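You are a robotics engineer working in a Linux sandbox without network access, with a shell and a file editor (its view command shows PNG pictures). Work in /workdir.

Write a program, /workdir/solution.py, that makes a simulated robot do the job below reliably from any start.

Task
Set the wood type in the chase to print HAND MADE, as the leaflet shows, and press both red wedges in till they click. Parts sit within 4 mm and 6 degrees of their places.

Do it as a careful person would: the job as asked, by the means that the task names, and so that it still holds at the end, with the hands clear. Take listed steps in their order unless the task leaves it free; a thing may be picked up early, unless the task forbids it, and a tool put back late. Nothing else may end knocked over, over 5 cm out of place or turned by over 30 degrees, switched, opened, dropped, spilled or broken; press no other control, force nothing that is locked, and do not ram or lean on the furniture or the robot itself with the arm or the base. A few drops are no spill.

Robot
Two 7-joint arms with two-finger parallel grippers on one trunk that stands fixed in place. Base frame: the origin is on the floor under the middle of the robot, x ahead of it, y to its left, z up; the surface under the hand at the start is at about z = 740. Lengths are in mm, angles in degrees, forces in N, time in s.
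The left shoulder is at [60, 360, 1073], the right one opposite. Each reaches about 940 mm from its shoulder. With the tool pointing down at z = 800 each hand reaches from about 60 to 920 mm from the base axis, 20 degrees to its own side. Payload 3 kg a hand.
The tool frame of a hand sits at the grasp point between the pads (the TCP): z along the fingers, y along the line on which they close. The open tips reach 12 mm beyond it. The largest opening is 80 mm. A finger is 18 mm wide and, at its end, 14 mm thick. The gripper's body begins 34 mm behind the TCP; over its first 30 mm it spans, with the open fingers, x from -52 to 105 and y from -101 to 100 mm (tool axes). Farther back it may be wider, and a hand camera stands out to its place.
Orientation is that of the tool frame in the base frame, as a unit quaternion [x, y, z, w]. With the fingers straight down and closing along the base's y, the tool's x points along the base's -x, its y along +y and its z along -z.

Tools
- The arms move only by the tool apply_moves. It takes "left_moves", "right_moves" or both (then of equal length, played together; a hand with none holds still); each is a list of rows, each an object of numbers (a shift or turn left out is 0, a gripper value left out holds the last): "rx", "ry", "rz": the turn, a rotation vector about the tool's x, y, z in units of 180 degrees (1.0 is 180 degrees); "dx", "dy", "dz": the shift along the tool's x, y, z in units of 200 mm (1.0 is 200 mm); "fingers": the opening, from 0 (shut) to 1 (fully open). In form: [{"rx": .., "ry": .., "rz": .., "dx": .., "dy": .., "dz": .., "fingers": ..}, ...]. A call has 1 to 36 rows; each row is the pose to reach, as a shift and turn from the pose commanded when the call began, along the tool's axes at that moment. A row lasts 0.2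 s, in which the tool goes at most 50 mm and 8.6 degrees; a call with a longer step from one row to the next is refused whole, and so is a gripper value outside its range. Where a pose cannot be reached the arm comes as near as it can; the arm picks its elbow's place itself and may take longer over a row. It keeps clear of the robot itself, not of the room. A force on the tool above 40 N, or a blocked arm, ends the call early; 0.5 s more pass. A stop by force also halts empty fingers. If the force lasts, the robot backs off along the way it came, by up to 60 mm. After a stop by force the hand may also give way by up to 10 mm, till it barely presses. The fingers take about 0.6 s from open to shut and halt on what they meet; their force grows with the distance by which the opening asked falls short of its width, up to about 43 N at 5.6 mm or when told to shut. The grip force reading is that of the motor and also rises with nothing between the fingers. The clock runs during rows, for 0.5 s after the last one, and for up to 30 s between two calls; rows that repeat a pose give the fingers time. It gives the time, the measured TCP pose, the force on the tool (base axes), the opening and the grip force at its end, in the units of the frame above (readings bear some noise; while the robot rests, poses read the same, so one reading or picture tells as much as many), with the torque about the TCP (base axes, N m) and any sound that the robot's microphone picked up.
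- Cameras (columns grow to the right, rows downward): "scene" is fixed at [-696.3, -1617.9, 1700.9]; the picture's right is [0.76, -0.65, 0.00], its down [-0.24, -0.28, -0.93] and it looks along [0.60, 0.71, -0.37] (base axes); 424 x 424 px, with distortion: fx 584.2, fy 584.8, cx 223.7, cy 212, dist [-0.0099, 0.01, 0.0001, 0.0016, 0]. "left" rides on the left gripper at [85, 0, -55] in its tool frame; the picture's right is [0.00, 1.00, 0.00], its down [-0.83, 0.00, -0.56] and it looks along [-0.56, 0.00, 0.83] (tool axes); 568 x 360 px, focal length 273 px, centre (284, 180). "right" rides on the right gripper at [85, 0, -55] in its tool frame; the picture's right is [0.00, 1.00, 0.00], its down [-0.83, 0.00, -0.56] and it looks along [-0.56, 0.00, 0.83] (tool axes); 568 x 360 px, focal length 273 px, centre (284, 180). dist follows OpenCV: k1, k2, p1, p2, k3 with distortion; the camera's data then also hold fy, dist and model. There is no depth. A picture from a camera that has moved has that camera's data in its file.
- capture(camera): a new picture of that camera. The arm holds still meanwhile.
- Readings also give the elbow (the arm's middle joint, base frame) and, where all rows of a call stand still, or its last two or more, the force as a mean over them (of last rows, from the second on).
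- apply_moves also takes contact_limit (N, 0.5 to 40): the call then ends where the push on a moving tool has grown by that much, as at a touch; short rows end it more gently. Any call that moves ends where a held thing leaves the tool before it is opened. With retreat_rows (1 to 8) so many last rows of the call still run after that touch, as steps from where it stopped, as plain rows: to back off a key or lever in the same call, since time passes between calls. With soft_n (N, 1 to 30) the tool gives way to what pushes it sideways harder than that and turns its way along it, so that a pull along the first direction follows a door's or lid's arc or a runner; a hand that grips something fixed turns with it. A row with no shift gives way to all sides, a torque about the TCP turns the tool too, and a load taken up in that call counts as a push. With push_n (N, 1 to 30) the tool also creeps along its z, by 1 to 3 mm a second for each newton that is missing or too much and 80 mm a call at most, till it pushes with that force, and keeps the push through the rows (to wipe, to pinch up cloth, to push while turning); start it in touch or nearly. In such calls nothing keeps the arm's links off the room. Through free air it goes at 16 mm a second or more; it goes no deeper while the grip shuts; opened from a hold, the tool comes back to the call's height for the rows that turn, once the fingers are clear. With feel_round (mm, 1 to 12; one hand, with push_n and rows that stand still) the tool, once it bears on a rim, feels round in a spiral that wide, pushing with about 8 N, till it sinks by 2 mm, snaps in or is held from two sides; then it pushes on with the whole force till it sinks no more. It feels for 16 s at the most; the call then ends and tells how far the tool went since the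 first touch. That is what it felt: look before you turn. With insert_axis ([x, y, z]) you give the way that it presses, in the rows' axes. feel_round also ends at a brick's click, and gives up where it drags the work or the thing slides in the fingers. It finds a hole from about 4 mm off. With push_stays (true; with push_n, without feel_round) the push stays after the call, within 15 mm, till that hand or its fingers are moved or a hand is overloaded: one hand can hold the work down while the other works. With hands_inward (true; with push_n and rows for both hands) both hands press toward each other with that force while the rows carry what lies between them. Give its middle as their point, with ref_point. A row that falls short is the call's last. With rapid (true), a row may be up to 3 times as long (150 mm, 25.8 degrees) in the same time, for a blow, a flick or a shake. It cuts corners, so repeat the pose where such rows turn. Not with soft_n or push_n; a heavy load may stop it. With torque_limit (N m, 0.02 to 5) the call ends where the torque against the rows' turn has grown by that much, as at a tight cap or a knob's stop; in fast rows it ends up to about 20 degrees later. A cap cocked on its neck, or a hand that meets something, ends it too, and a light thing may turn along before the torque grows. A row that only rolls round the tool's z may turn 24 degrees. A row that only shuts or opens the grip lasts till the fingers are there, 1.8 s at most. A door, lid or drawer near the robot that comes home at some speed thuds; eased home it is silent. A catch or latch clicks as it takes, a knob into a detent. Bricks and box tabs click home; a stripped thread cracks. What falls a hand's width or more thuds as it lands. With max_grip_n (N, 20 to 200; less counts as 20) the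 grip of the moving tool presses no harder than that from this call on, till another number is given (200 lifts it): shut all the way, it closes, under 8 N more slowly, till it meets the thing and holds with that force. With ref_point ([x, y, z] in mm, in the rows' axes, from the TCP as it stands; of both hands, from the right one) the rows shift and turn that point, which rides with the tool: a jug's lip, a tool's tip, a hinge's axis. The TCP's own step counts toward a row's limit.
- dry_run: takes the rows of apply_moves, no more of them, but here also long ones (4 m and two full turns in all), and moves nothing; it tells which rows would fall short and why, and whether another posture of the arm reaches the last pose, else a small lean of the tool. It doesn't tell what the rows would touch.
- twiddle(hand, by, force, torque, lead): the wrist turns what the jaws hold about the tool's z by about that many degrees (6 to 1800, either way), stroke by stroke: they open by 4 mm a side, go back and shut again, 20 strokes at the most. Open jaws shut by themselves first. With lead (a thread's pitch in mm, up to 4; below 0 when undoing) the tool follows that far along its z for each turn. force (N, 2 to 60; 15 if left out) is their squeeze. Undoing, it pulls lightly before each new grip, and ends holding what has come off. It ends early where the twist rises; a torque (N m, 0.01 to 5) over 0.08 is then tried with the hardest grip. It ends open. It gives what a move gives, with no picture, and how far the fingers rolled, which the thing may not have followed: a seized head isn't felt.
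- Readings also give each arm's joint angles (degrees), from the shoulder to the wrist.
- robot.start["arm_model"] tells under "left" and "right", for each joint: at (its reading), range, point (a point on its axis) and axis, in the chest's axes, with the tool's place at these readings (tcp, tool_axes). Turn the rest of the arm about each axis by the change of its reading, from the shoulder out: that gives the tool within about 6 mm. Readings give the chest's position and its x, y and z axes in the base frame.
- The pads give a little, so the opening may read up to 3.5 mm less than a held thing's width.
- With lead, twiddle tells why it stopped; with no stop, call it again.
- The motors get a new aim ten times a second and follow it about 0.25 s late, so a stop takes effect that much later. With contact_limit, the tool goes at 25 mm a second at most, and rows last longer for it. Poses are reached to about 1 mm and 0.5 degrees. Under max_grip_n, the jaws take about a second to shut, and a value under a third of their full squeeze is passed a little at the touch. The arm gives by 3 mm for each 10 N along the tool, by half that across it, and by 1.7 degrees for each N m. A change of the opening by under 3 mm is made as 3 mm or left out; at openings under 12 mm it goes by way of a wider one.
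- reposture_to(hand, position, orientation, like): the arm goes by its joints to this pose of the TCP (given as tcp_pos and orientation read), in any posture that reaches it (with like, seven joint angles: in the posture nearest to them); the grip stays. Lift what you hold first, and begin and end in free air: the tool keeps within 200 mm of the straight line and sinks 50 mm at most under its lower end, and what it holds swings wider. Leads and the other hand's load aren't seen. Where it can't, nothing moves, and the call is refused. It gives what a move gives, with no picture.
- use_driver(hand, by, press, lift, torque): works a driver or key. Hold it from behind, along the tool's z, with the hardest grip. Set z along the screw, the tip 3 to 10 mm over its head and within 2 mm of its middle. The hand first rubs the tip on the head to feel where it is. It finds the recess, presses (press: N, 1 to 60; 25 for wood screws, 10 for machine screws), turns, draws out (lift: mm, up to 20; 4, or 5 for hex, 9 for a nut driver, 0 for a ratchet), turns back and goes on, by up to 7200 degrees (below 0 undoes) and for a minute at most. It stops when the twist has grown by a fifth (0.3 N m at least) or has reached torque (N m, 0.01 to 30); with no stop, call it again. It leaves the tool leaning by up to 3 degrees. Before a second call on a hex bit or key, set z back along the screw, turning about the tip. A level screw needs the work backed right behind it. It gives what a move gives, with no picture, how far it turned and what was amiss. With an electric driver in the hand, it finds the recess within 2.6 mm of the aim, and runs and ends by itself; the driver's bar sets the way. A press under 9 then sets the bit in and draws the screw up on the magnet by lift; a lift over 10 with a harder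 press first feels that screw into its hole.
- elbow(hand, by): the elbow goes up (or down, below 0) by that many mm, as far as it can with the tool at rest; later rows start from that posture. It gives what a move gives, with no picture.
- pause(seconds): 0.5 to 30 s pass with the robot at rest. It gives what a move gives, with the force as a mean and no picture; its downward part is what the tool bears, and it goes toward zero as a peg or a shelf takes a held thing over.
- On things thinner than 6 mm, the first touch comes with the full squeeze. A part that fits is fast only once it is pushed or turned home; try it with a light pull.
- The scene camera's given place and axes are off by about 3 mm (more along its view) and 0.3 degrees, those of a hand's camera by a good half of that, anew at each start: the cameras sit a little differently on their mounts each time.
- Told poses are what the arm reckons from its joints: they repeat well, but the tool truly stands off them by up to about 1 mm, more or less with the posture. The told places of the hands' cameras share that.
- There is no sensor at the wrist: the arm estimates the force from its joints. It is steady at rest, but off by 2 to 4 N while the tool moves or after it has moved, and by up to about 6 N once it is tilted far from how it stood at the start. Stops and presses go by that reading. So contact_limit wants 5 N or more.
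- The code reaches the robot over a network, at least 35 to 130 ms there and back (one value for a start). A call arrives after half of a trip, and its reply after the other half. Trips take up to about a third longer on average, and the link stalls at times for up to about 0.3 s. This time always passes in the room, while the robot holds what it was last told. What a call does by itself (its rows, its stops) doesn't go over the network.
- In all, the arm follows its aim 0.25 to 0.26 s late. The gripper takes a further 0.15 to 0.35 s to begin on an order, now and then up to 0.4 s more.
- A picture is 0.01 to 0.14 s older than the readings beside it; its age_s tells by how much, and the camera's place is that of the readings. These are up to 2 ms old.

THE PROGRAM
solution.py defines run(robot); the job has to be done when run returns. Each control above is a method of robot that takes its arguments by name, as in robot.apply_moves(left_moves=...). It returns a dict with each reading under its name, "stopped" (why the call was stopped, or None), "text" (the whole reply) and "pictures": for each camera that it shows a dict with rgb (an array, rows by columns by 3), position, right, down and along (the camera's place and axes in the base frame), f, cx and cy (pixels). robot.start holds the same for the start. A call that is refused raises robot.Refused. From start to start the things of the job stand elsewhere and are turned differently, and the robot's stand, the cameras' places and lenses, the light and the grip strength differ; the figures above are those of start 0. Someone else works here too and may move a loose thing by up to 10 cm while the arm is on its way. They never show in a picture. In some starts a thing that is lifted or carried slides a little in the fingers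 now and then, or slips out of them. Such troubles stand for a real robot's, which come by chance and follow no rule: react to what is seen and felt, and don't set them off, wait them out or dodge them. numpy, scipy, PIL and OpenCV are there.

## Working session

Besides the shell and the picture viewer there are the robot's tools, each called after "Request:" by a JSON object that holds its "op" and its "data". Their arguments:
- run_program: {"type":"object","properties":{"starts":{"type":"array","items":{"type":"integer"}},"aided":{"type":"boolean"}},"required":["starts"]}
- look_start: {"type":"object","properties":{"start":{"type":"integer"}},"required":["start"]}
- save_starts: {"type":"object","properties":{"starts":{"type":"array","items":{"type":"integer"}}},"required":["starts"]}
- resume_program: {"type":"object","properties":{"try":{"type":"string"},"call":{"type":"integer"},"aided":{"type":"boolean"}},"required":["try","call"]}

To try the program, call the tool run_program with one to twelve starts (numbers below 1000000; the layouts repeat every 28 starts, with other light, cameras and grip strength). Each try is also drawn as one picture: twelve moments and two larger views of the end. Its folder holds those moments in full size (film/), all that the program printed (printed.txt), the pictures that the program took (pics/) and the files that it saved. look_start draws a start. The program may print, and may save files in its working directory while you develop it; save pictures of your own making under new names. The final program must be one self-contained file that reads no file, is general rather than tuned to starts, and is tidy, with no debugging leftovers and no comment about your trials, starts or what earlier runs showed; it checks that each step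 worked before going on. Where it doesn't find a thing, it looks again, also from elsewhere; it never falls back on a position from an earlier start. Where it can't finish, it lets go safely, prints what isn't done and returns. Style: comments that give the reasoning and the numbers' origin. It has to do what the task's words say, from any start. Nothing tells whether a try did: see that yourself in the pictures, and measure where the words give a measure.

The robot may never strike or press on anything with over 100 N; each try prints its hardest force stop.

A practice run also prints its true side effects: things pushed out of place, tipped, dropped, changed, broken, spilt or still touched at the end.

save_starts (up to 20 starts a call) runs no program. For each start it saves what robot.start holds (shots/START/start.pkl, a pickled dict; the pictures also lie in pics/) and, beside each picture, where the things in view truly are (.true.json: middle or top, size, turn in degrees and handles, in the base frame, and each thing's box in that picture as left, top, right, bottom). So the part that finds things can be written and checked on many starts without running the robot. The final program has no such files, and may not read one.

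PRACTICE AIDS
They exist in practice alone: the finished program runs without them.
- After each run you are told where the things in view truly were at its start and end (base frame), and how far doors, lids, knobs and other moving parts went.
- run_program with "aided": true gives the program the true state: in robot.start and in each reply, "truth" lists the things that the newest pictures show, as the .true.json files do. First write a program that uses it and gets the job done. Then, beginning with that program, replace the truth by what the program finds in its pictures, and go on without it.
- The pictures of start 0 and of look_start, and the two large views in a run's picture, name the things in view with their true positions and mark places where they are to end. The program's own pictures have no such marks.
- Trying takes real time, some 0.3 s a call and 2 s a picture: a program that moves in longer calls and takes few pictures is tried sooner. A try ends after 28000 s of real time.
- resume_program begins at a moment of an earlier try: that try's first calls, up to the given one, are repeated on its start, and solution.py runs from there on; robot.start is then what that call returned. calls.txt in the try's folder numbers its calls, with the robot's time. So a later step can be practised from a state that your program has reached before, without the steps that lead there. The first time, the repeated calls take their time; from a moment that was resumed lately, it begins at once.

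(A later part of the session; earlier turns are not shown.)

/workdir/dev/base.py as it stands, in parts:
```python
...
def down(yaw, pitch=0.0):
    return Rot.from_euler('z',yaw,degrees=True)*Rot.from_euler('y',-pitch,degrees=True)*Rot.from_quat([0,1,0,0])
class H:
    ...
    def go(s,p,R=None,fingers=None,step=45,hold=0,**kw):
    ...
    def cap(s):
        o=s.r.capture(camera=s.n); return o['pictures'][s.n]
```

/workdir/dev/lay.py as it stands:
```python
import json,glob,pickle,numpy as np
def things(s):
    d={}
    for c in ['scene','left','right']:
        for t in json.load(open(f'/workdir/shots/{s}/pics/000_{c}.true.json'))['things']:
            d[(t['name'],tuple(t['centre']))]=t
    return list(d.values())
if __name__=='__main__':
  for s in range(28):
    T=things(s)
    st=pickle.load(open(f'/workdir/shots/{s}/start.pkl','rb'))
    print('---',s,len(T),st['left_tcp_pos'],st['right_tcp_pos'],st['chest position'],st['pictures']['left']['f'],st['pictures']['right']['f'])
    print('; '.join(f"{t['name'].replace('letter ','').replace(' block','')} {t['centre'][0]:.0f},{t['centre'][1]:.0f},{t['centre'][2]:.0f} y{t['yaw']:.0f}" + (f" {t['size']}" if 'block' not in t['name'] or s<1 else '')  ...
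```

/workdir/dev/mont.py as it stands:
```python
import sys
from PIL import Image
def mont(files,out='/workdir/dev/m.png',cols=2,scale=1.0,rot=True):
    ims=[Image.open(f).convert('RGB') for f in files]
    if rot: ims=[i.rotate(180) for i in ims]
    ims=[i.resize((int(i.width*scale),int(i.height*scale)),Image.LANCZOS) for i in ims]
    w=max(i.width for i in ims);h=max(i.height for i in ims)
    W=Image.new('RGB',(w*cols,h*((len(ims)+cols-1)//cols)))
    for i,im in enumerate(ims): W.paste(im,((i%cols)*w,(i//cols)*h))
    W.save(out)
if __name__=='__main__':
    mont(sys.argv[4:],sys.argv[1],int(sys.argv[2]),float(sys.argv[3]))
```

View /workdir/dev/m.png

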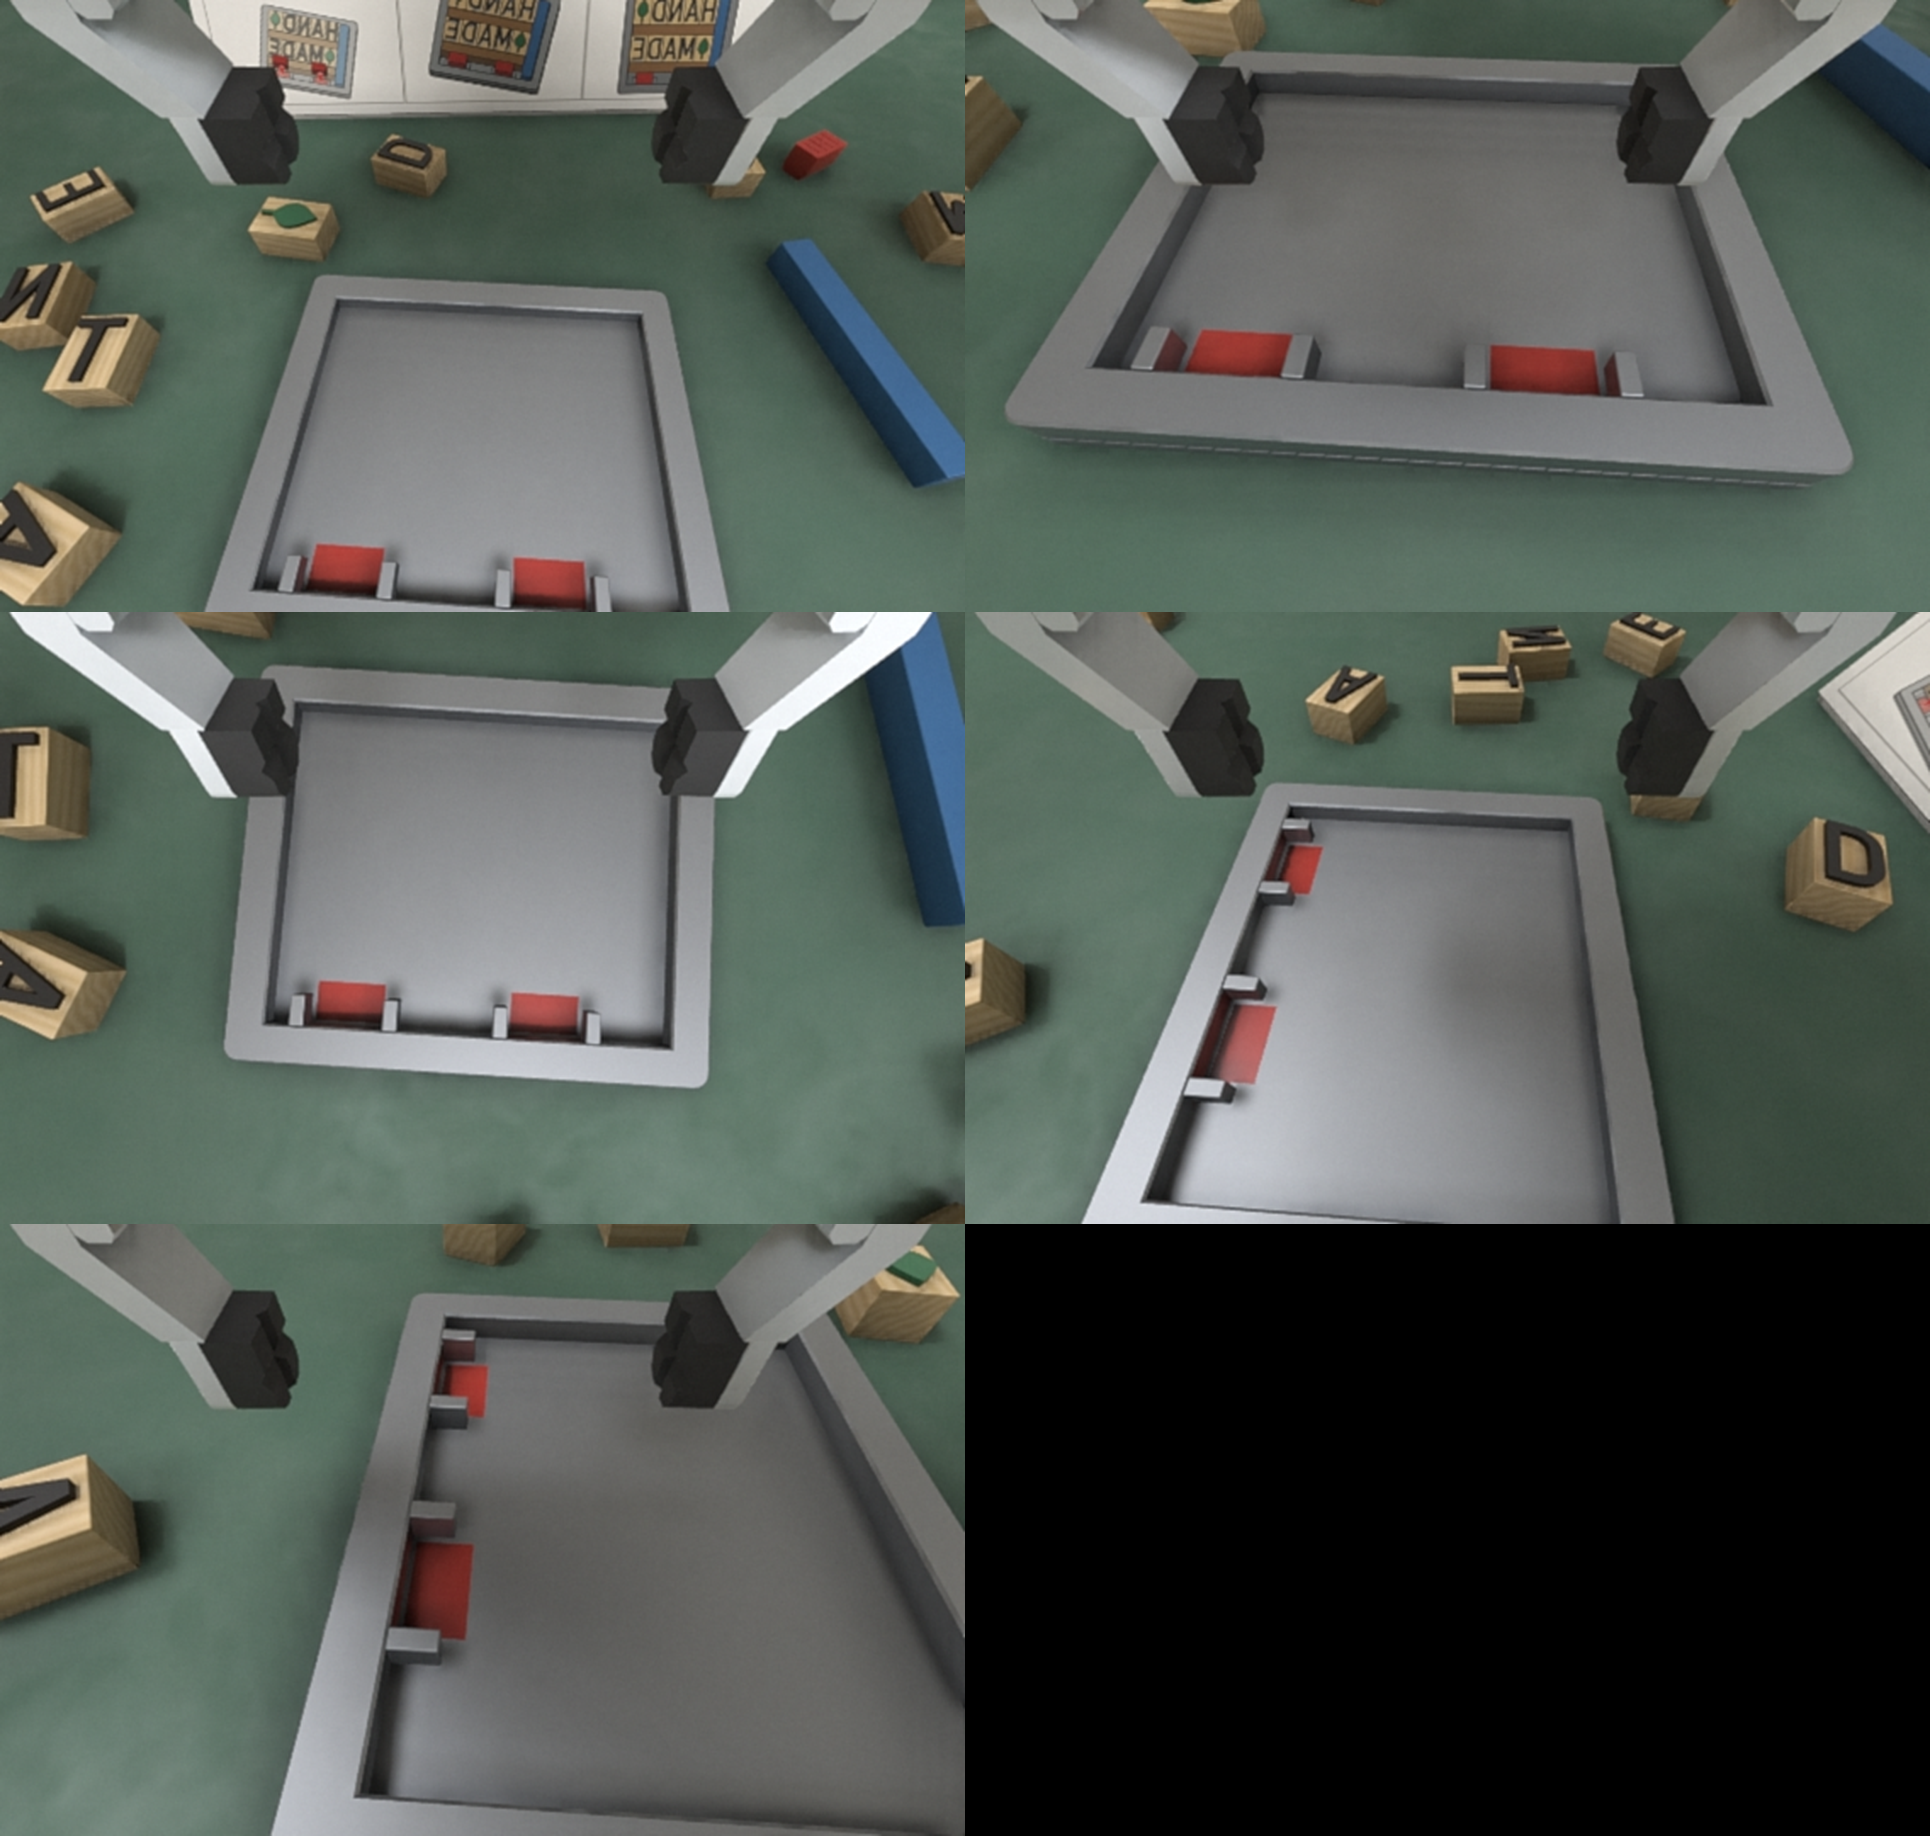

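View /workdir/runs/003_start0/film.png

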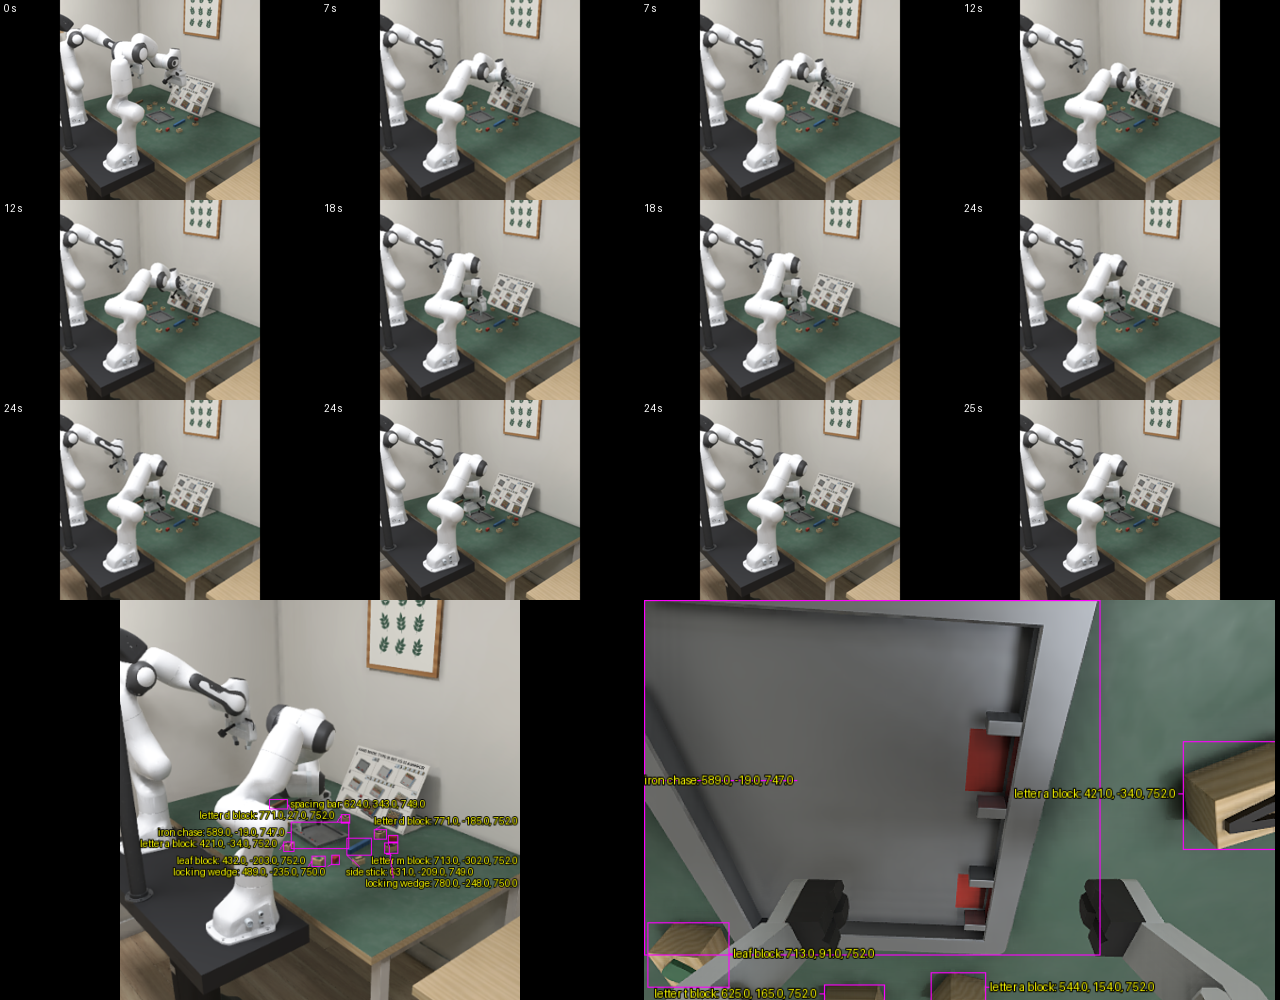

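```bash
cd /workdir; cat > dev/vis.py <<'E'
import numpy as np, cv2, json
from PIL import Image
def load(path):
    path=path.replace('.png','')
    p=json.load(open(path+'.json'))
    for k in ('position','right','down','along'): p[k]=np.array(p[k],float)
    p['rgb']=np.array(Image.open(path+'.png').convert('RGB')); return p
def proj(p,P):
    d=np.asarray(P,float)-p['position']; z=d@p['along']
    return np.stack([p['cx']+p['f']*(d@p['right'])/z,p['cy']+p['f']*(d@p['down'])/z],-1)
def rect(p,c,yaw,z,w,h,res,off=0.5):
    xs=(np.arange(int(w*res))+.5)/res-w/2; ys=h/2-(np.arange(int(h*res))+.5)/res
    X,Y=np.meshgrid(xs,ys); a=np.radians(yaw)
    P=np.stack([c[0]+X*np.cos(a)-Y*np.sin(a),c[1]+X*np.sin(a)+Y*np.cos(a),np.full_like(X,z)],-1)
    uv=(proj(p,P)-off).astype(np.float32)
    return cv2.remap(p['rgb'],uv[...,0],uv[...,1],cv2.INTER_CUBIC)
def grid(im,w,h,res,step=10):
    im=im.copy()
    for x in range(-int(w/2//step)*step,int(w/2)+1,step):
        u=int((x+w/2)*res); cv2.line(im,(u,0),(u,8),(255,255,0),1); cv2.putText(im,str(x),(u-8,20),0,0.3,(255,255,0))
        for y in range(-int(h/2//step)*step,int(h/2)+1,step):
            v=int((h/2-y)*res); cv2.circle(im,(u,v),1,(255,255,0),-1)
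    for y in range(-int(h/2//step)*step,int(h/2)+1,step):
        v=int((h/2-y)*res); cv2.putText(im,str(y),(0,v+3),0,0.3,(255,255,0))
    return im
E
python3 -c "
import sys; sys.path.insert(0,'dev')
from vis import *
ims=[]
for n,z in [(24,755),(29,755),(24,743),(29,743)]:
    p=load(f'runs/003_start0/pics/{n:03d}_right'); ims.append(grid(rect(p,(589,-19),-94,z,210,180,4.5),210,180,4.5))
Image.fromarray(np.vstack([np.hstack(ims[:2]),np.hstack(ims[2:])])).save('dev/m.png')
"
```

```text
(no output)
```

View /workdir/dev/m.png

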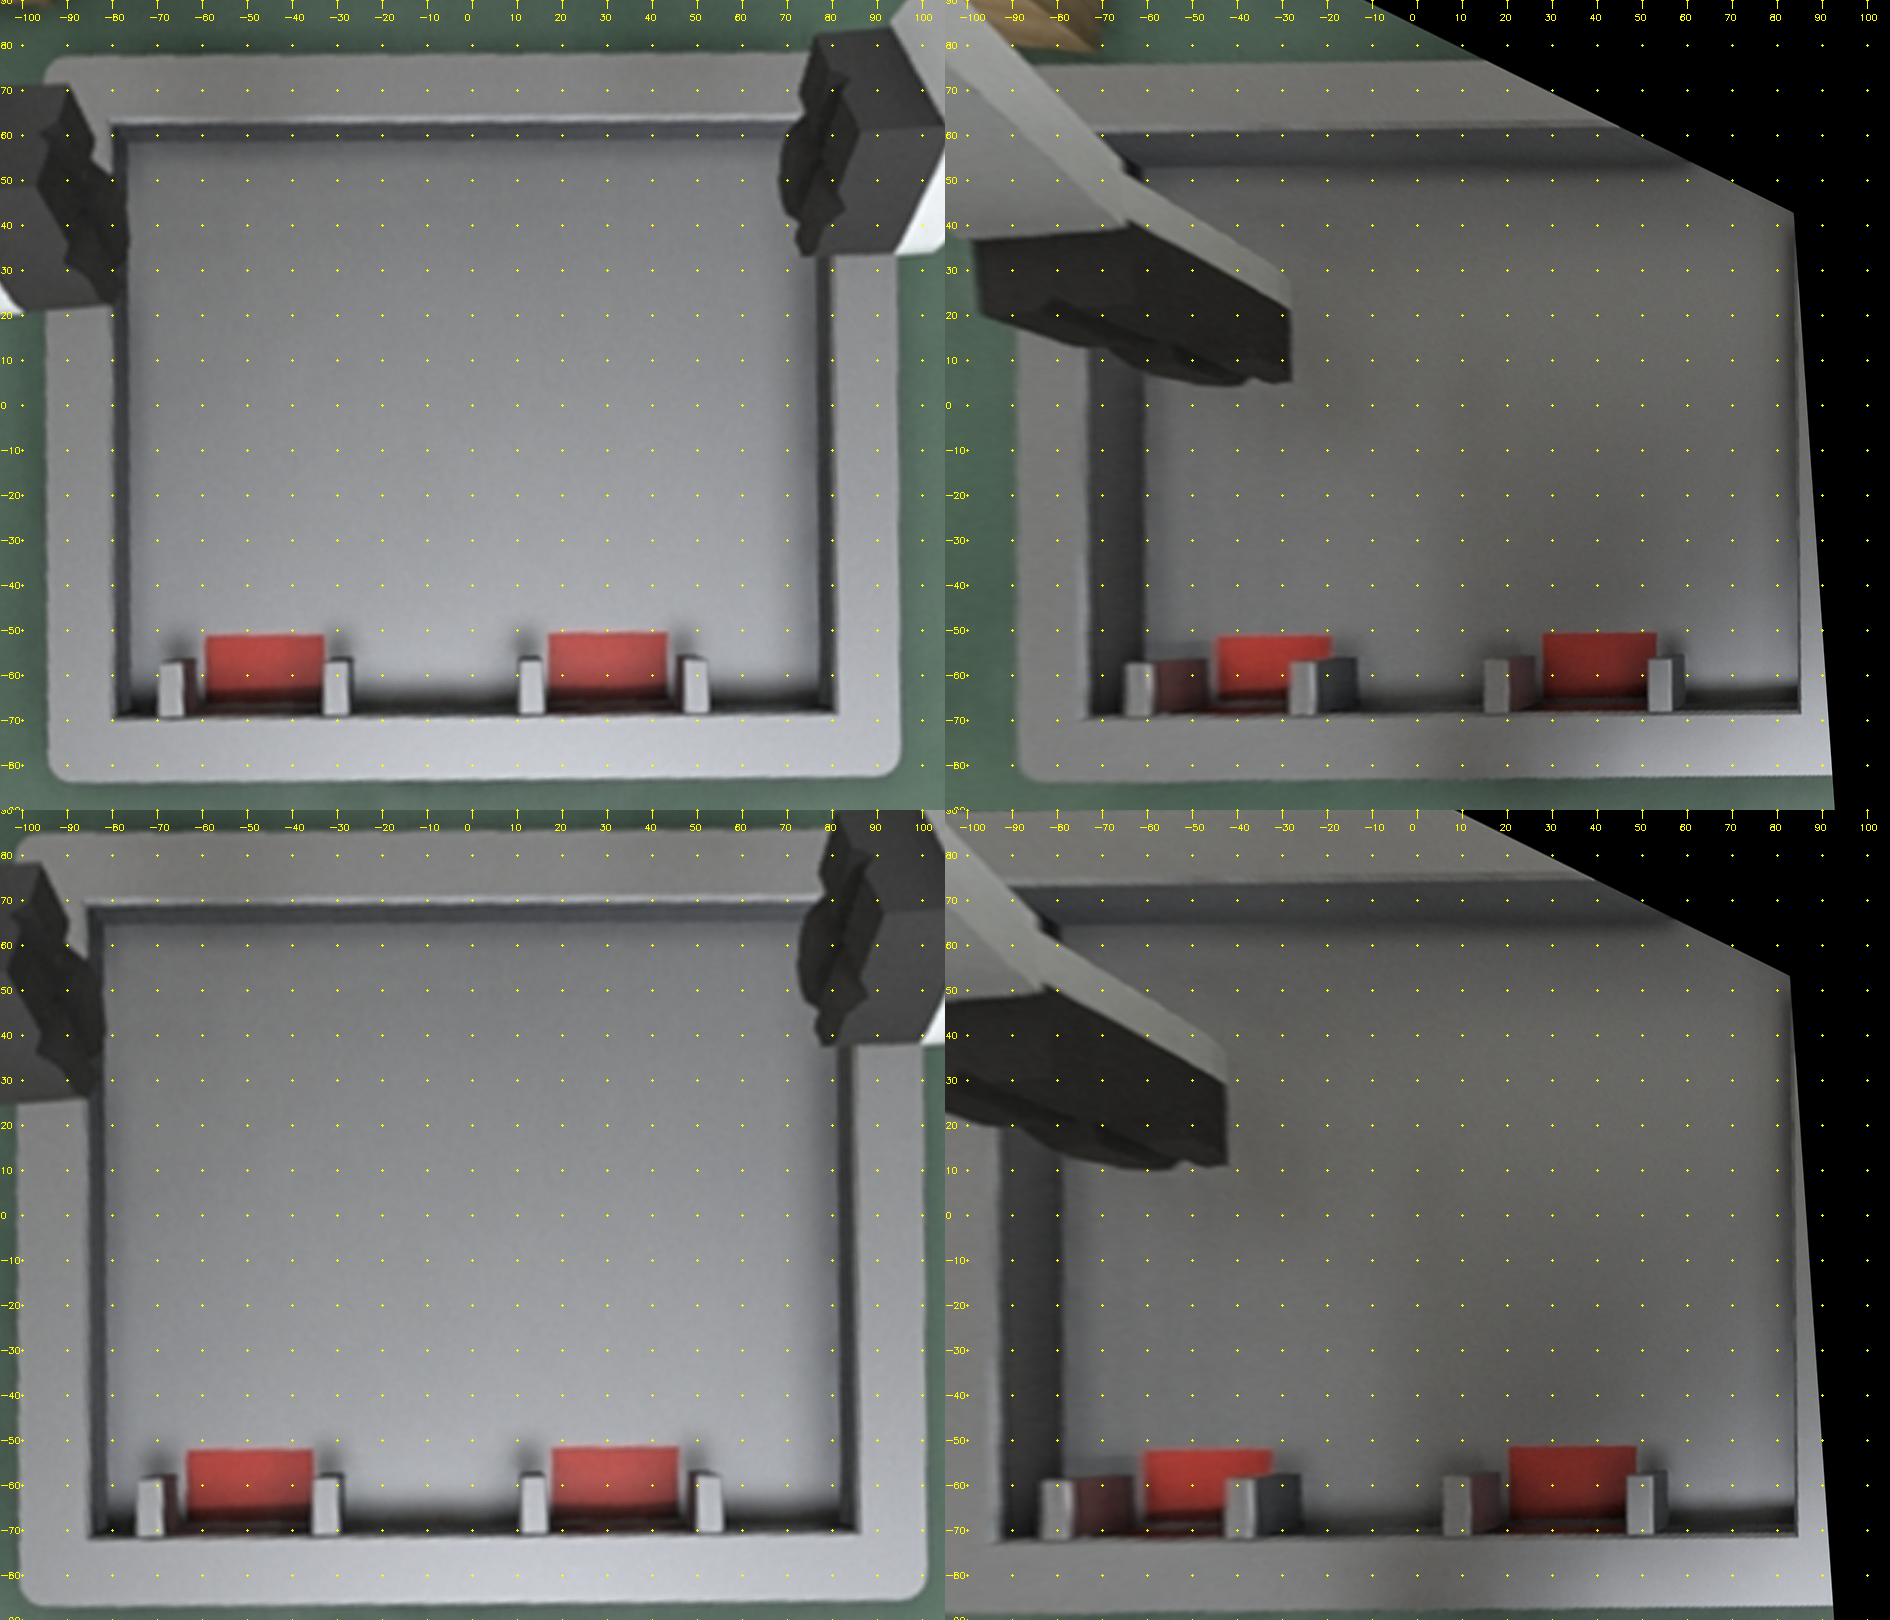

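```bash
cd /workdir; cat > dev/reach.py <<'E'
from lay import *
S={'L':np.array([60,360]),'R':np.array([60,-360])}
for s in range(28):
    T=things(s); ch=[t for t in T if t['name']=='iron chase'][0]
    a=np.radians(ch['yaw']); Rz=np.array([[np.cos(a),-np.sin(a)],[np.sin(a),np.cos(a)]])
    sl=[(x,y) for x in (-66,46) for y in (46,-26,-57)]+[(70,0)]
    P=[np.array(ch['centre'][:2])+Rz@p for p in sl]
    dl=[np.linalg.norm(p-S['L']) for p in P]; dr=[np.linalg.norm(p-S['R']) for p in P]
    far=sorted([(min(np.linalg.norm(np.array(t['centre'][:2])-v) for v in S.values()),t['name']) for t in T])[::-1]
    print(s,ch['centre'][:2],ch['yaw'],'slots L %.0f R %.0f best %.0f'%(max(dl),max(dr),max(np.minimum(dl,dr))),[(int(d),n.replace('letter ','').replace(' block','')) for d,n in far if d>775])
E
cd dev; python3 reach.py; cd ..
cat dev/base.py > solution.py; cat >> solution.py <<'E'
def run(robot):
    R=H(robot,'right'); L=H(robot,'left')
    L.go([500,400,1050])
    # wedge at 489,-235 yaw -162
    for yaw in (18,108,-72):
        R.go([489,-235,800],down(yaw),hold=1); R.cap()
    R.go([489,-235,800],down(18))
    R.go([489,-235,762],down(108),hold=1); R.cap()
    o=R.go([489,-235,762],fingers=0,hold=5); print(o['text']); R.cap()
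    R.go([489,-235,800],hold=1); R.cap()
    o=R.go([489,-235,762],hold=1); 
    R.go([489,-235,762],fingers=50,hold=5)
    R.go([489,-235,800])
    R.go([560,-400,800],down(0),fingers=0,hold=4); R.cap()
    o=R.go([560,-400,760],hold=1)
    o=R.go([560,-400,740],step=2,contact_limit=6); print(o['text']); R.cap()
    o=robot.pause(seconds=0.5); print(o['text'])
    R.go([560,-400,800],fingers=28,hold=4); R.cap()
    # chase floor and rim
    R.go([590,-20,800],down(-4),fingers=0,hold=4)
    R.go([590,-20,765]); o=R.go([590,-20,740],step=2,contact_limit=6)
    R.go([590,-20,780]); R.go([662,-24,780]); o=R.go([662,-24,750],step=2,contact_limit=6)
    R.go([662,-24,790]); R.go([590,-20,790]); R.go([590,-20,759])
    R.go([640,-23.5,759]); 
    o=R.go([665,-25,759],step=1,contact_limit=25); print(o['text']); print(o.get('truth'))
    R.go([630,-23.5,759]); R.go([600,-23.5,900],fingers=80); R.cap()
E
```

```text
0 [589.0, -19.0] -94.0 slots L 714 R 706 best 660 [(785, 'd')]
1 [577.0, -14.0] -91.0 slots L 702 R 698 best 643 [(803, 'a'), (785, 'n')]
2 [585.0, -100.0] -90.0 slots L 763 R 658 best 658 [(805, 'spacing bar'), (777, 'locking wedge')]
3 [487.0, -80.0] 77.0 slots L 697 R 583 best 583 [(786, 'h')]
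4 [511.0, 44.0] 139.0 slots L 624 R 673 best 624 [(827, 'd'), (812, 'spacing bar'), (792, 'side stick'), (779, 'spacing bar')]
5 [438.0, 175.0] -178.0 slots L 501 R 741 best 501 [(780, 'a')]
6 [621.0, -54.0] -89.0 slots L 762 R 711 best 698 [(852, 'spacing bar')]
7 [720.0, 12.0] 46.0 slots L 814 R 825 best 814 [(801, 'leaf'), (779, 'spacing bar')]
8 [633.0, -50.0] -90.0 slots L 769 R 724 best 708 [(857, 'd'), (832, 'leaf'), (799, 'leaf'), (786, 'h'), (778, 'd'), (775, 'e')]
9 [437.0, 26.0] 62.0 slots L 577 R 607 best 551 []
10 [555.0, 23.0] -29.0 slots L 669 R 687 best 657 [(848, 'locking wedge'), (807, 'side stick'), (804, 'spacing bar'), (803, 'e'), (786, 'locking wedge'), (778, 'leaf')]
11 [440.0, 62.0] 88.0 slots L 568 R 640 best 561 [(789, 'leaf')]
12 [550.0, -68.0] 65.0 slots L 725 R 641 best 641 [(874, 'a'), (790, 'spacing bar'), (790, 'locking wedge')]
13 [636.0, -21.0] -95.0 slots L 753 R 745 best 704 [(827, 'a'), (822, 'spacing bar'), (806, 'h')]
14 [609.0, 19.0] -117.0 slots L 697 R 747 best 690 [(853, 'side stick'), (851, 'a'), (838, 'e'), (829, 'd'), (802, 'locking wedge'), (790, 'd')]
15 [646.0, 51.0] -91.0 slots L 725 R 792 best 725 [(788, 'locking wedge'), (780, 'm')]
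16 [738.0, 86.0] 174.0 slots L 808 R 899 best 808 [(848, 'h'), (800, 'd')]
17 [546.0, 29.0] 154.0 slots L 661 R 703 best 651 [(868, 'side stick'), (847, 'm'), (801, 'spacing bar'), (801, 'spacing bar'), (796, 'n'), (787, 'locking wedge')]
18 [692.0, 48.0] -89.0 slots L 767 R 827 best 767 [(885, 'n'), (866, 'side stick'), (804, 'a'), (789, 'leaf')]
19 [651.0, 125.0] -81.0 slots L 699 R 838 best 699 [(798, 'h'), (797, 'e'), (788, 'side stick')]
20 [540.0, 25.0] 167.0 slots L 664 R 701 best 639 [(841, 'leaf'), (817, 'locking wedge'), (787, 'd')]
21 [594.0, 37.0] -89.0 slots L 688 R 742 best 679 [(794, 'm'), (786, 'leaf')]
22 [685.0, 100.0] -90.0 slots L 737 R 853 best 737 [(859, 'm'), (857, 'locking wedge'), (836, 'side stick'), (804, 'a')]
23 [687.0, -27.0] 89.0 slots L 820 R 782 best 765 [(840, 'm'), (828, 'spacing bar'), (824, 'side stick'), (775, 'd')]
24 [491.0, -148.0] 5.0 slots L 739 R 546 best 546 [(790, 'leaf'), (778, 'locking wedge'), (778, 'a')]
25 [469.0, 26.0] -81.0 slots L 593 R 638 best 578 [(857, 'n'), (775, 'leaf')]
26 [693.0, 14.0] 156.0 slots L 792 R 820 best 786 [(849, 'side stick'), (792, 'n')]
27 [512.0, 33.0] 0.0 slots L 629 R 664 best 616 [(799, 'spacing bar')]
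```

Request:
{"op": "run_program", "data": {"starts": [0], "aided": true}}

```text
start 0: the program ran to its end; ended at 56 s after 39 calls; force stops 4, the hardest at 43 N; side effects: none; picture: runs/004_start0/film.png
truly, at the start (base frame, mm): iron chase middle [589.0, -19.0, 747.0], turned -94.0 degrees; letter a block middle [421.0, -34.0, 752.0], turned -63.0 degrees; letter n block middle [658.0, 213.0, 752.0], turned 98.0 degrees; letter d block middle [771.0, -185.0, 752.0], turned 94.0 degrees; leaf block middle [713.0, 91.0, 752.0], turned 170.0 degrees; leaf block middle [432.0, -203.0, 752.0], turned -156.0 degrees; letter m block middle [713.0, -302.0, 752.0], turned 81.0 degrees; letter a block middle [544.0, 154.0, 752.0], turned 155.0 degrees; letter d block middle [771.0, 27.0, 752.0], turned 156.0 degrees; letter e block middle [735.0, 228.0, 752.0], turned -137.0 degrees; spacing bar middle [492.0, 423.0, 749.0], turned -17.0 degrees; spacing bar middle [624.0, 343.0, 749.0], turned 16.0 degrees; side stick middle [631.0, -209.0, 749.0], turned -171.0 degrees; locking wedge middle [780.0, -248.0, 750.0], turned -60.0 degrees; locking wedge middle [489.0, -235.0, 750.0], turned -162.0 degrees; letter t block middle [625.0, 165.0, 752.0], turned -88.0 degrees
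truly, at the end (base frame, mm): iron chase middle [595.0, -19.0, 747.0], turned -94.0 degrees; letter a block middle [421.0, -34.0, 752.0], turned -63.0 degrees; letter n block middle [658.0, 213.0, 752.0], turned 98.0 degrees; letter d block middle [771.0, -185.0, 752.0], turned 94.0 degrees; leaf block middle [713.0, 91.0, 752.0], turned 170.0 degrees; leaf block middle [422.0, -229.0, 752.0], turned -134.0 degrees; letter m block middle [713.0, -302.0, 752.0], turned 81.0 degrees; letter a block middle [544.0, 154.0, 752.0], turned 155.0 degrees; letter d block middle [771.0, 27.0, 752.0], turned 156.0 degrees; letter e block middle [735.0, 228.0, 752.0], turned -137.0 degrees; spacing bar middle [492.0, 423.0, 749.0], turned -17.0 degrees; spacing bar middle [624.0, 343.0, 749.0], turned 16.0 degrees; side stick middle [631.0, -209.0, 749.0], turned -171.0 degrees; locking wedge middle [780.0, -248.0, 750.0], turned -60.0 degrees; locking wedge middle [489.0, -235.0, 750.0], turned -162.0 degrees; letter t block middle [625.0, 165.0, 752.0], turned -88.0 degrees
e': [595.0, -19.0, 747.0], 'size': [190.0, 162.0, 15.0], 'yaw': -94.0, 'tilt': 0, 'foot_top_z': [740.0, 755.0]}, {'name': 'letter a block', 'centre': [421.0, -34.0, 752.0], 'size': [28.0, 40.0, 23.0], 'yaw': -63.0, 'tilt': 0, 'foot_top_z': [740.0, 763.0]}, {'name': 'letter n block', 'centre': [658.0, 213.0, 752.0], 'size': [28.0, 40.0, 23.0], 'yaw': 98.0, 'tilt': 0, 'foot_top_z': [740.0, 763.0]}, {'name': 'letter d block', 'centre': [771.0, -185.0, 752.0], 'size': [28.0, 40.0, 23.0], 'yaw': 94.0, 'tilt': 0, 'foot_top_z': [740.0, 763.0]}, {'name': 'leaf block', 'centre': [713.0, 91.0, 752.0], 'size': [28.0, 40.0, 23.0], 'yaw': 170.0, 'tilt': 0, 'foot_top_z': [740.0, 763.0]}, {'name': 'leaf block', 'centre':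 [422.0, -229.0, 752.0], 'size': [28.0, 40.0, 23.0], 'yaw': -134.0, 'tilt': 0, 'foot_top_z': [740.0, 763.0]}, {'name': 'letter m block', 'centre': [713.0, -302.0, 752.0], 'size': [28.0, 40.0, 23.0], 'yaw': 81.0, 'tilt': 0, 'foot_top_z': [740.0, 763.0]}, {'name': 'letter a block', 'centre': [544.0, 154.0, 752.0], 'size': [28.0, 40.0, 23.0], 'yaw': 155.0, 'tilt': 0, 'foot_top_z': [740.0, 763.0]}, {'name': 'letter d block', 'centre': [771.0, 27.0, 752.0], 'size': [28.0, 40.0, 23.0], 'yaw': 156.0, 'tilt': 0, 'foot_top_z': [740.0, 763.0]}, {'name': 'letter e block', 'centre': [735.0, 228.0, 752.0], 'size': [28.0, 40.0, 23.0], 'yaw': -137.0, 'tilt': 0, 'foot_top_z': [740.0, 763.0]}, {'name': 'spacing bar', 'centre': [492.0, 423.0, 749.0], 'size': [140.0, 16.0, 19.0], 'yaw': -17.0, 'tilt': 0, 'foot_top_z': [740.0, 759.0]}, {'name': 'spacing bar', 'centre': [624.0, 343.0, 749.0], 'size': [140.0, 16.0, 19.0], 'yaw': 16.0, 'tilt': 0, 'foot_top_z': [740.0, 759.0]}, {'name': 'side stick', 'centre': [631.0, -209.0, 749.0], 'size': [131.0, 18.0, 19.0], 'yaw': -171.0, 'tilt': 0, 'foot_top_z': [740.0, 759.0]}, {'name': 'locking wedge', 'centre': [780.0, -248.0, 750.0], 'size': [30.0, 18.0, 21.0], 'yaw': -60.0, 'tilt': 0, 'foot_top_z': [740.0, 761.0]}, {'name': 'locking wedge', 'centre': [489.0, -235.0, 750.0], 'size': [30.0, 18.0, 21.0], 'yaw': -162.0, 'tilt': 0, 'foot_top_z': [740.0, 761.0]}, {'name': 'letter t block', 'centre': [625.0, 165.0, 752.0], 'size': [28.0, 40.0, 23.0], 'yaw': -88.0, 'tilt': 0, 'foot_top_z': [740.0, 763.0]}]
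right go [630.  -23.5 759. ] -> [629.6 -23.7 758.4] err [-0.4 -0.2 -0.6] [0. 0. 0.] None [0.6, 1.2, 0.7] 0.0 53.9
right go [600.  -23.5 900. ] -> [599.3 -24.5 899.5] err [-0.7 -1.  -0.5] [-0.1   0.35  0.11] None [-0.4, 0.7, -0.3] 79.8 55.5
```

```bash
cd /workdir; grep -v "^\[{" runs/004_start0/printed.txt | grep -v -E "^(left_|chest|right_elbow|right_joint)" | cut -c1-400; ls runs/004_start0/pics/*right.png;  python3 dev/mont.py dev/m.png 3 1.15 $(ls runs/004_start0/pics/*right.png | tail -n +2)
```

```text
left go [ 500.  400. 1050.] -> [ 499.9  400.4 1049.6] err [-0.1  0.4 -0.4] [0.23 0.   0.11] None [-1.7, -1.8, 0.2] 80.1 1.4
right go [ 489. -235.  800.] -> [ 488.2 -234.7  799.9] err [-0.8  0.3 -0.1] [-0.23 -0.04  0.05] None [-0.4, -1.2, -1.3] 80.1 3.4
right go [ 489. -235.  800.] -> [ 489.2 -234.9  800. ] err [0.2 0.1 0. ] [-0.07 -0.09 -0.3 ] None [-1.2, 1.0, 0.5] 80.1 6.8
right go [ 489. -235.  800.] -> [ 489.4 -234.8  800. ] err [0.4 0.2 0. ] [0.13 0.19 0.02] None [-1.7, -0.2, 0.7] 80.1 12.3
right go [ 489. -235.  800.] -> [ 488.9 -234.7  800.2] err [-0.1  0.3  0.2] [ 0.13 -0.1  -0.53] None [-1.1, 1.2, -0.9] 80.1 15.4
right go [ 489. -235.  762.] -> [ 491.3 -228.5  773.3] err [ 2.3  6.5 11.3] [-2.16 -0.84  0.75] stopped in row 13 (right hand): the force on the tool passed its limit at 40 N (the readings are from after the stop); the commanded pose is now the measured one [-0.5, 1.5, 2.6] 80.1 18.8
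right go [ 489. -235.  762.] -> [ 488.4 -236.2  770.6] err [-0.6 -1.2  8.6] [-0.94 -0.3  -0.16] stopped in row 3 (right hand): the force on the tool passed its limit at 43 N (the readings are from after the stop); the commanded pose is now the measured one [-2.1, 0.1, -0.5] 42.6 20.0
t: 20.0
right_tcp_pos: [488.4, -236.2, 770.6]
right_orientation: [0.806, -0.592, -0.024, 0.016]
right_ft_force: [-2.1, 0.1, -0.5]
right_mean force: [-2.67, -9.54, 33.63]
right_ft_torque: [0.1, -0.11, 0.02]
right_grip_width: 42.6
right_gripper_force: 5.7
right joints allow a turn about the tool's z of: [260.0, -160.0]
stops so far: 2, the hardest at 43 N
stopped in row 3 (right hand): the force on the tool passed its limit at 43 N (the readings are from after the stop); the commanded pose is now the measured one
right go [ 489. -235.  800.] -> [ 488.7 -233.7  800.6] err [-0.3  1.3  0.6] [0.32 0.05 0.07] None [0.2, -1.2, -1.0] 65.0 21.1
right go [ 489. -235.  762.] -> [ 488.7 -234.   770.3] err [-0.3  1.   8.3] [-0.07 -0.1   0.16] stopped in row 2 (right hand): the force on the tool passed its limit at 40 N (the readings are from after the stop); the commanded pose is now the measured one [1.7, 0.3, 0.5] 65.0 22.3
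right go [ 489. -235.  762.] -> [ 488.6 -235.4  762.1] err [-0.4 -0.4  0.1] [0. 0. 0.] None [-1.1, 0.5, 0.0] 49.8 24.1
right go [ 489. -235.  800.] -> [ 488.8 -236.   799.5] err [-0.2 -1.  -0.5] [0. 0. 0.] None [-0.7, -0.6, -1.2] 49.8 24.9
right go [ 560. -400.  800.] -> [ 560.2 -400.4  799.8] err [ 0.2 -0.4 -0.2] [-0.34 -0.11 -0.23] None [0.9, 0.4, -2.4] 0.0 29.2
right go [ 560. -400.  760.] -> [ 560.5 -400.4  759.8] err [ 0.5 -0.4 -0.2] [ 0.    0.   -0.11] None [-1.4, 0.3, -1.0] 0.0 30.3
right go [ 560. -400.  740.] -> [ 560.7 -400.   752.4] err [ 0.7  0.  12.4] [ 0.   -0.11 -0.23] stopped in row 5 (right hand): the force on the tool passed its limit at 40 N (the readings are from after the stop); the commanded pose is now the measured one [0.5, 1.4, -0.5] 9.5 31.9
t: 31.9
right_tcp_pos: [560.7, -400.0, 752.4]
right_orientation: [-0.002, 1.0, 0.0, 0.001]
right_ft_force: [0.5, 1.4, -0.5]
right_ft_torque: [0.1, 0.15, 0.03]
right_grip_width: 9.5
right_gripper_force: 1.4
right joints allow a turn about the tool's z of: [170.0, -250.0]
stops so far: 4, the hardest at 43 N
stopped in row 5 (right hand): the force on the tool passed its limit at 40 N (the readings are from after the stop); the commanded pose is now the measured one
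t: 33.1
right_tcp_pos: [560.6, -400.3, 752.2]
right_orientation: [-0.002, 1.0, 0.0, 0.001]
right_ft_force: [-0.3, 1.3, -0.9]
right_mean force: [-0.28, 1.26, -0.75]
right_ft_torque: [0.12, 0.05, -0.05]
right_grip_width: 0.0
right_gripper_force: 0.0
stops so far: 4, the hardest at 43 N
right go [ 560. -400.  800.] -> [ 559.6 -400.5  800.1] err [-0.4 -0.5  0.1] [0.   0.   0.11] None [-0.9, -0.9, -0.9] 28.0 35.0
right go [590. -20. 800.] -> [590.5 -20.3 800. ] err [ 0.5 -0.3  0. ] [ 0.11 -0.   -0.1 ] None [-1.8, -0.7, 0.5] 0.0 38.3
right go [590. -20. 765.] -> [590.5 -20.  765. ] err [0.5 0.  0. ] [ 0.11 -0.   -0.1 ] None [0.5, 0.9, -0.8] 0.0 39.3
right go [590. -20. 740.] -> [590.7 -19.9 757.5] err [ 0.7  0.1 17.5] [ 0.11 -0.   -0.1 ] stopped in row 7 (right hand): the force on the tool changed by as much as was asked; the commanded pose now lies on the row's line, as far along as the tool got [1.7, -0.6, 0.5] 0.0 41.2
right go [590. -20. 780.] -> [589.5 -21.  778.6] err [-0.5 -1.  -1.4] [0. 0. 0.] None [0.7, 0.4, -1.5] 0.0 42.0
right go [662. -24. 780.] -> [661.9 -24.4 780.3] err [-0.1 -0.4  0.3] [ 0.01  0.23 -0.11] None [0.3, -0.9, 0.1] 0.0 43.0
right go [662. -24. 750.] -> [661.6 -24.7 767.3] err [-0.4 -0.7 17.3] [0. 0. 0.] stopped in row 9 (right hand): the force on the tool changed by as much as was asked; the commanded pose now lies on the row's line, as far along as the tool got [-0.8, -0.6, 1.1] 0.0 45.4
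right go [662. -24. 790.] -> [661.8 -24.2 789.5] err [-0.2 -0.2 -0.5] [0. 0. 0.] None [0.1, -0.6, -0.9] 0.0 46.2
right go [590. -20. 790.] -> [590.2 -20.  790.3] err [0.2 0.  0.3] [-0.12 -0.23  0.  ] None [-0.1, 1.2, -0.2] 0.0 47.2
right go [590. -20. 759.] -> [590.5 -19.7 759.5] err [0.5 0.3 0.5] [0. 0. 0.] None [0.4, -1.4, -1.9] 0.0 48.2
right go [640.  -23.5 759. ] -> [640.1 -24.  759.4] err [ 0.1 -0.5  0.4] [ 0.    0.11 -0.  ] None [2.1, 1.6, -1.0] 0.0 49.2
right go [665. -25. 759.] -> [652.6 -23.6 759.4] err [-12.4   1.4   0.4] [0. 0. 0.] stopped in row 16 (right hand): the force on the tool changed by as much as was asked; the commanded pose now lies on the row's line, as far along as the tool got [-1.1, -1.1, -0.2] 0.0 53.0
t: 53.0
right_tcp_pos: [652.6, -23.6, 759.4]
right_orientation: [0.034, 0.999, -0.001, 0.0]
right_ft_force: [-1.1, -1.1, -0.2]
right_ft_torque: [0.27, 0.03, 0.12]
right_grip_width: 0.0
right_gripper_force: 33.3
right joints allow a turn about the tool's z of: [110.0, -270.0]
stops so far: 4, the hardest at 43 N
stopped in row 16 (right hand): the force on the tool changed by as much as was asked; the commanded pose now lies on the row's line, as far along as the tool got
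right go [630.  -23.5 759. ] -> [629.6 -23.7 758.4] err [-0.4 -0.2 -0.6] [0. 0. 0.] None [0.6, 1.2, 0.7] 0.0 53.9
right go [600.  -23.5 900. ] -> [599.3 -24.5 899.5] err [-0.7 -1.  -0.5] [-0.1   0.35  0.11] None [-0.4, 0.7, -0.3] 79.8 55.5
runs/004_start0/pics/000_right.png
runs/004_start0/pics/003_right.png
runs/004_start0/pics/006_right.png
runs/004_start0/pics/009_right.png
runs/004_start0/pics/013_right.png
runs/004_start0/pics/015_right.png
runs/004_start0/pics/017_right.png
runs/004_start0/pics/024_right.png
runs/004_start0/pics/027_right.png
runs/004_start0/pics/031_right.png
runs/004_start0/pics/048_right.png
```

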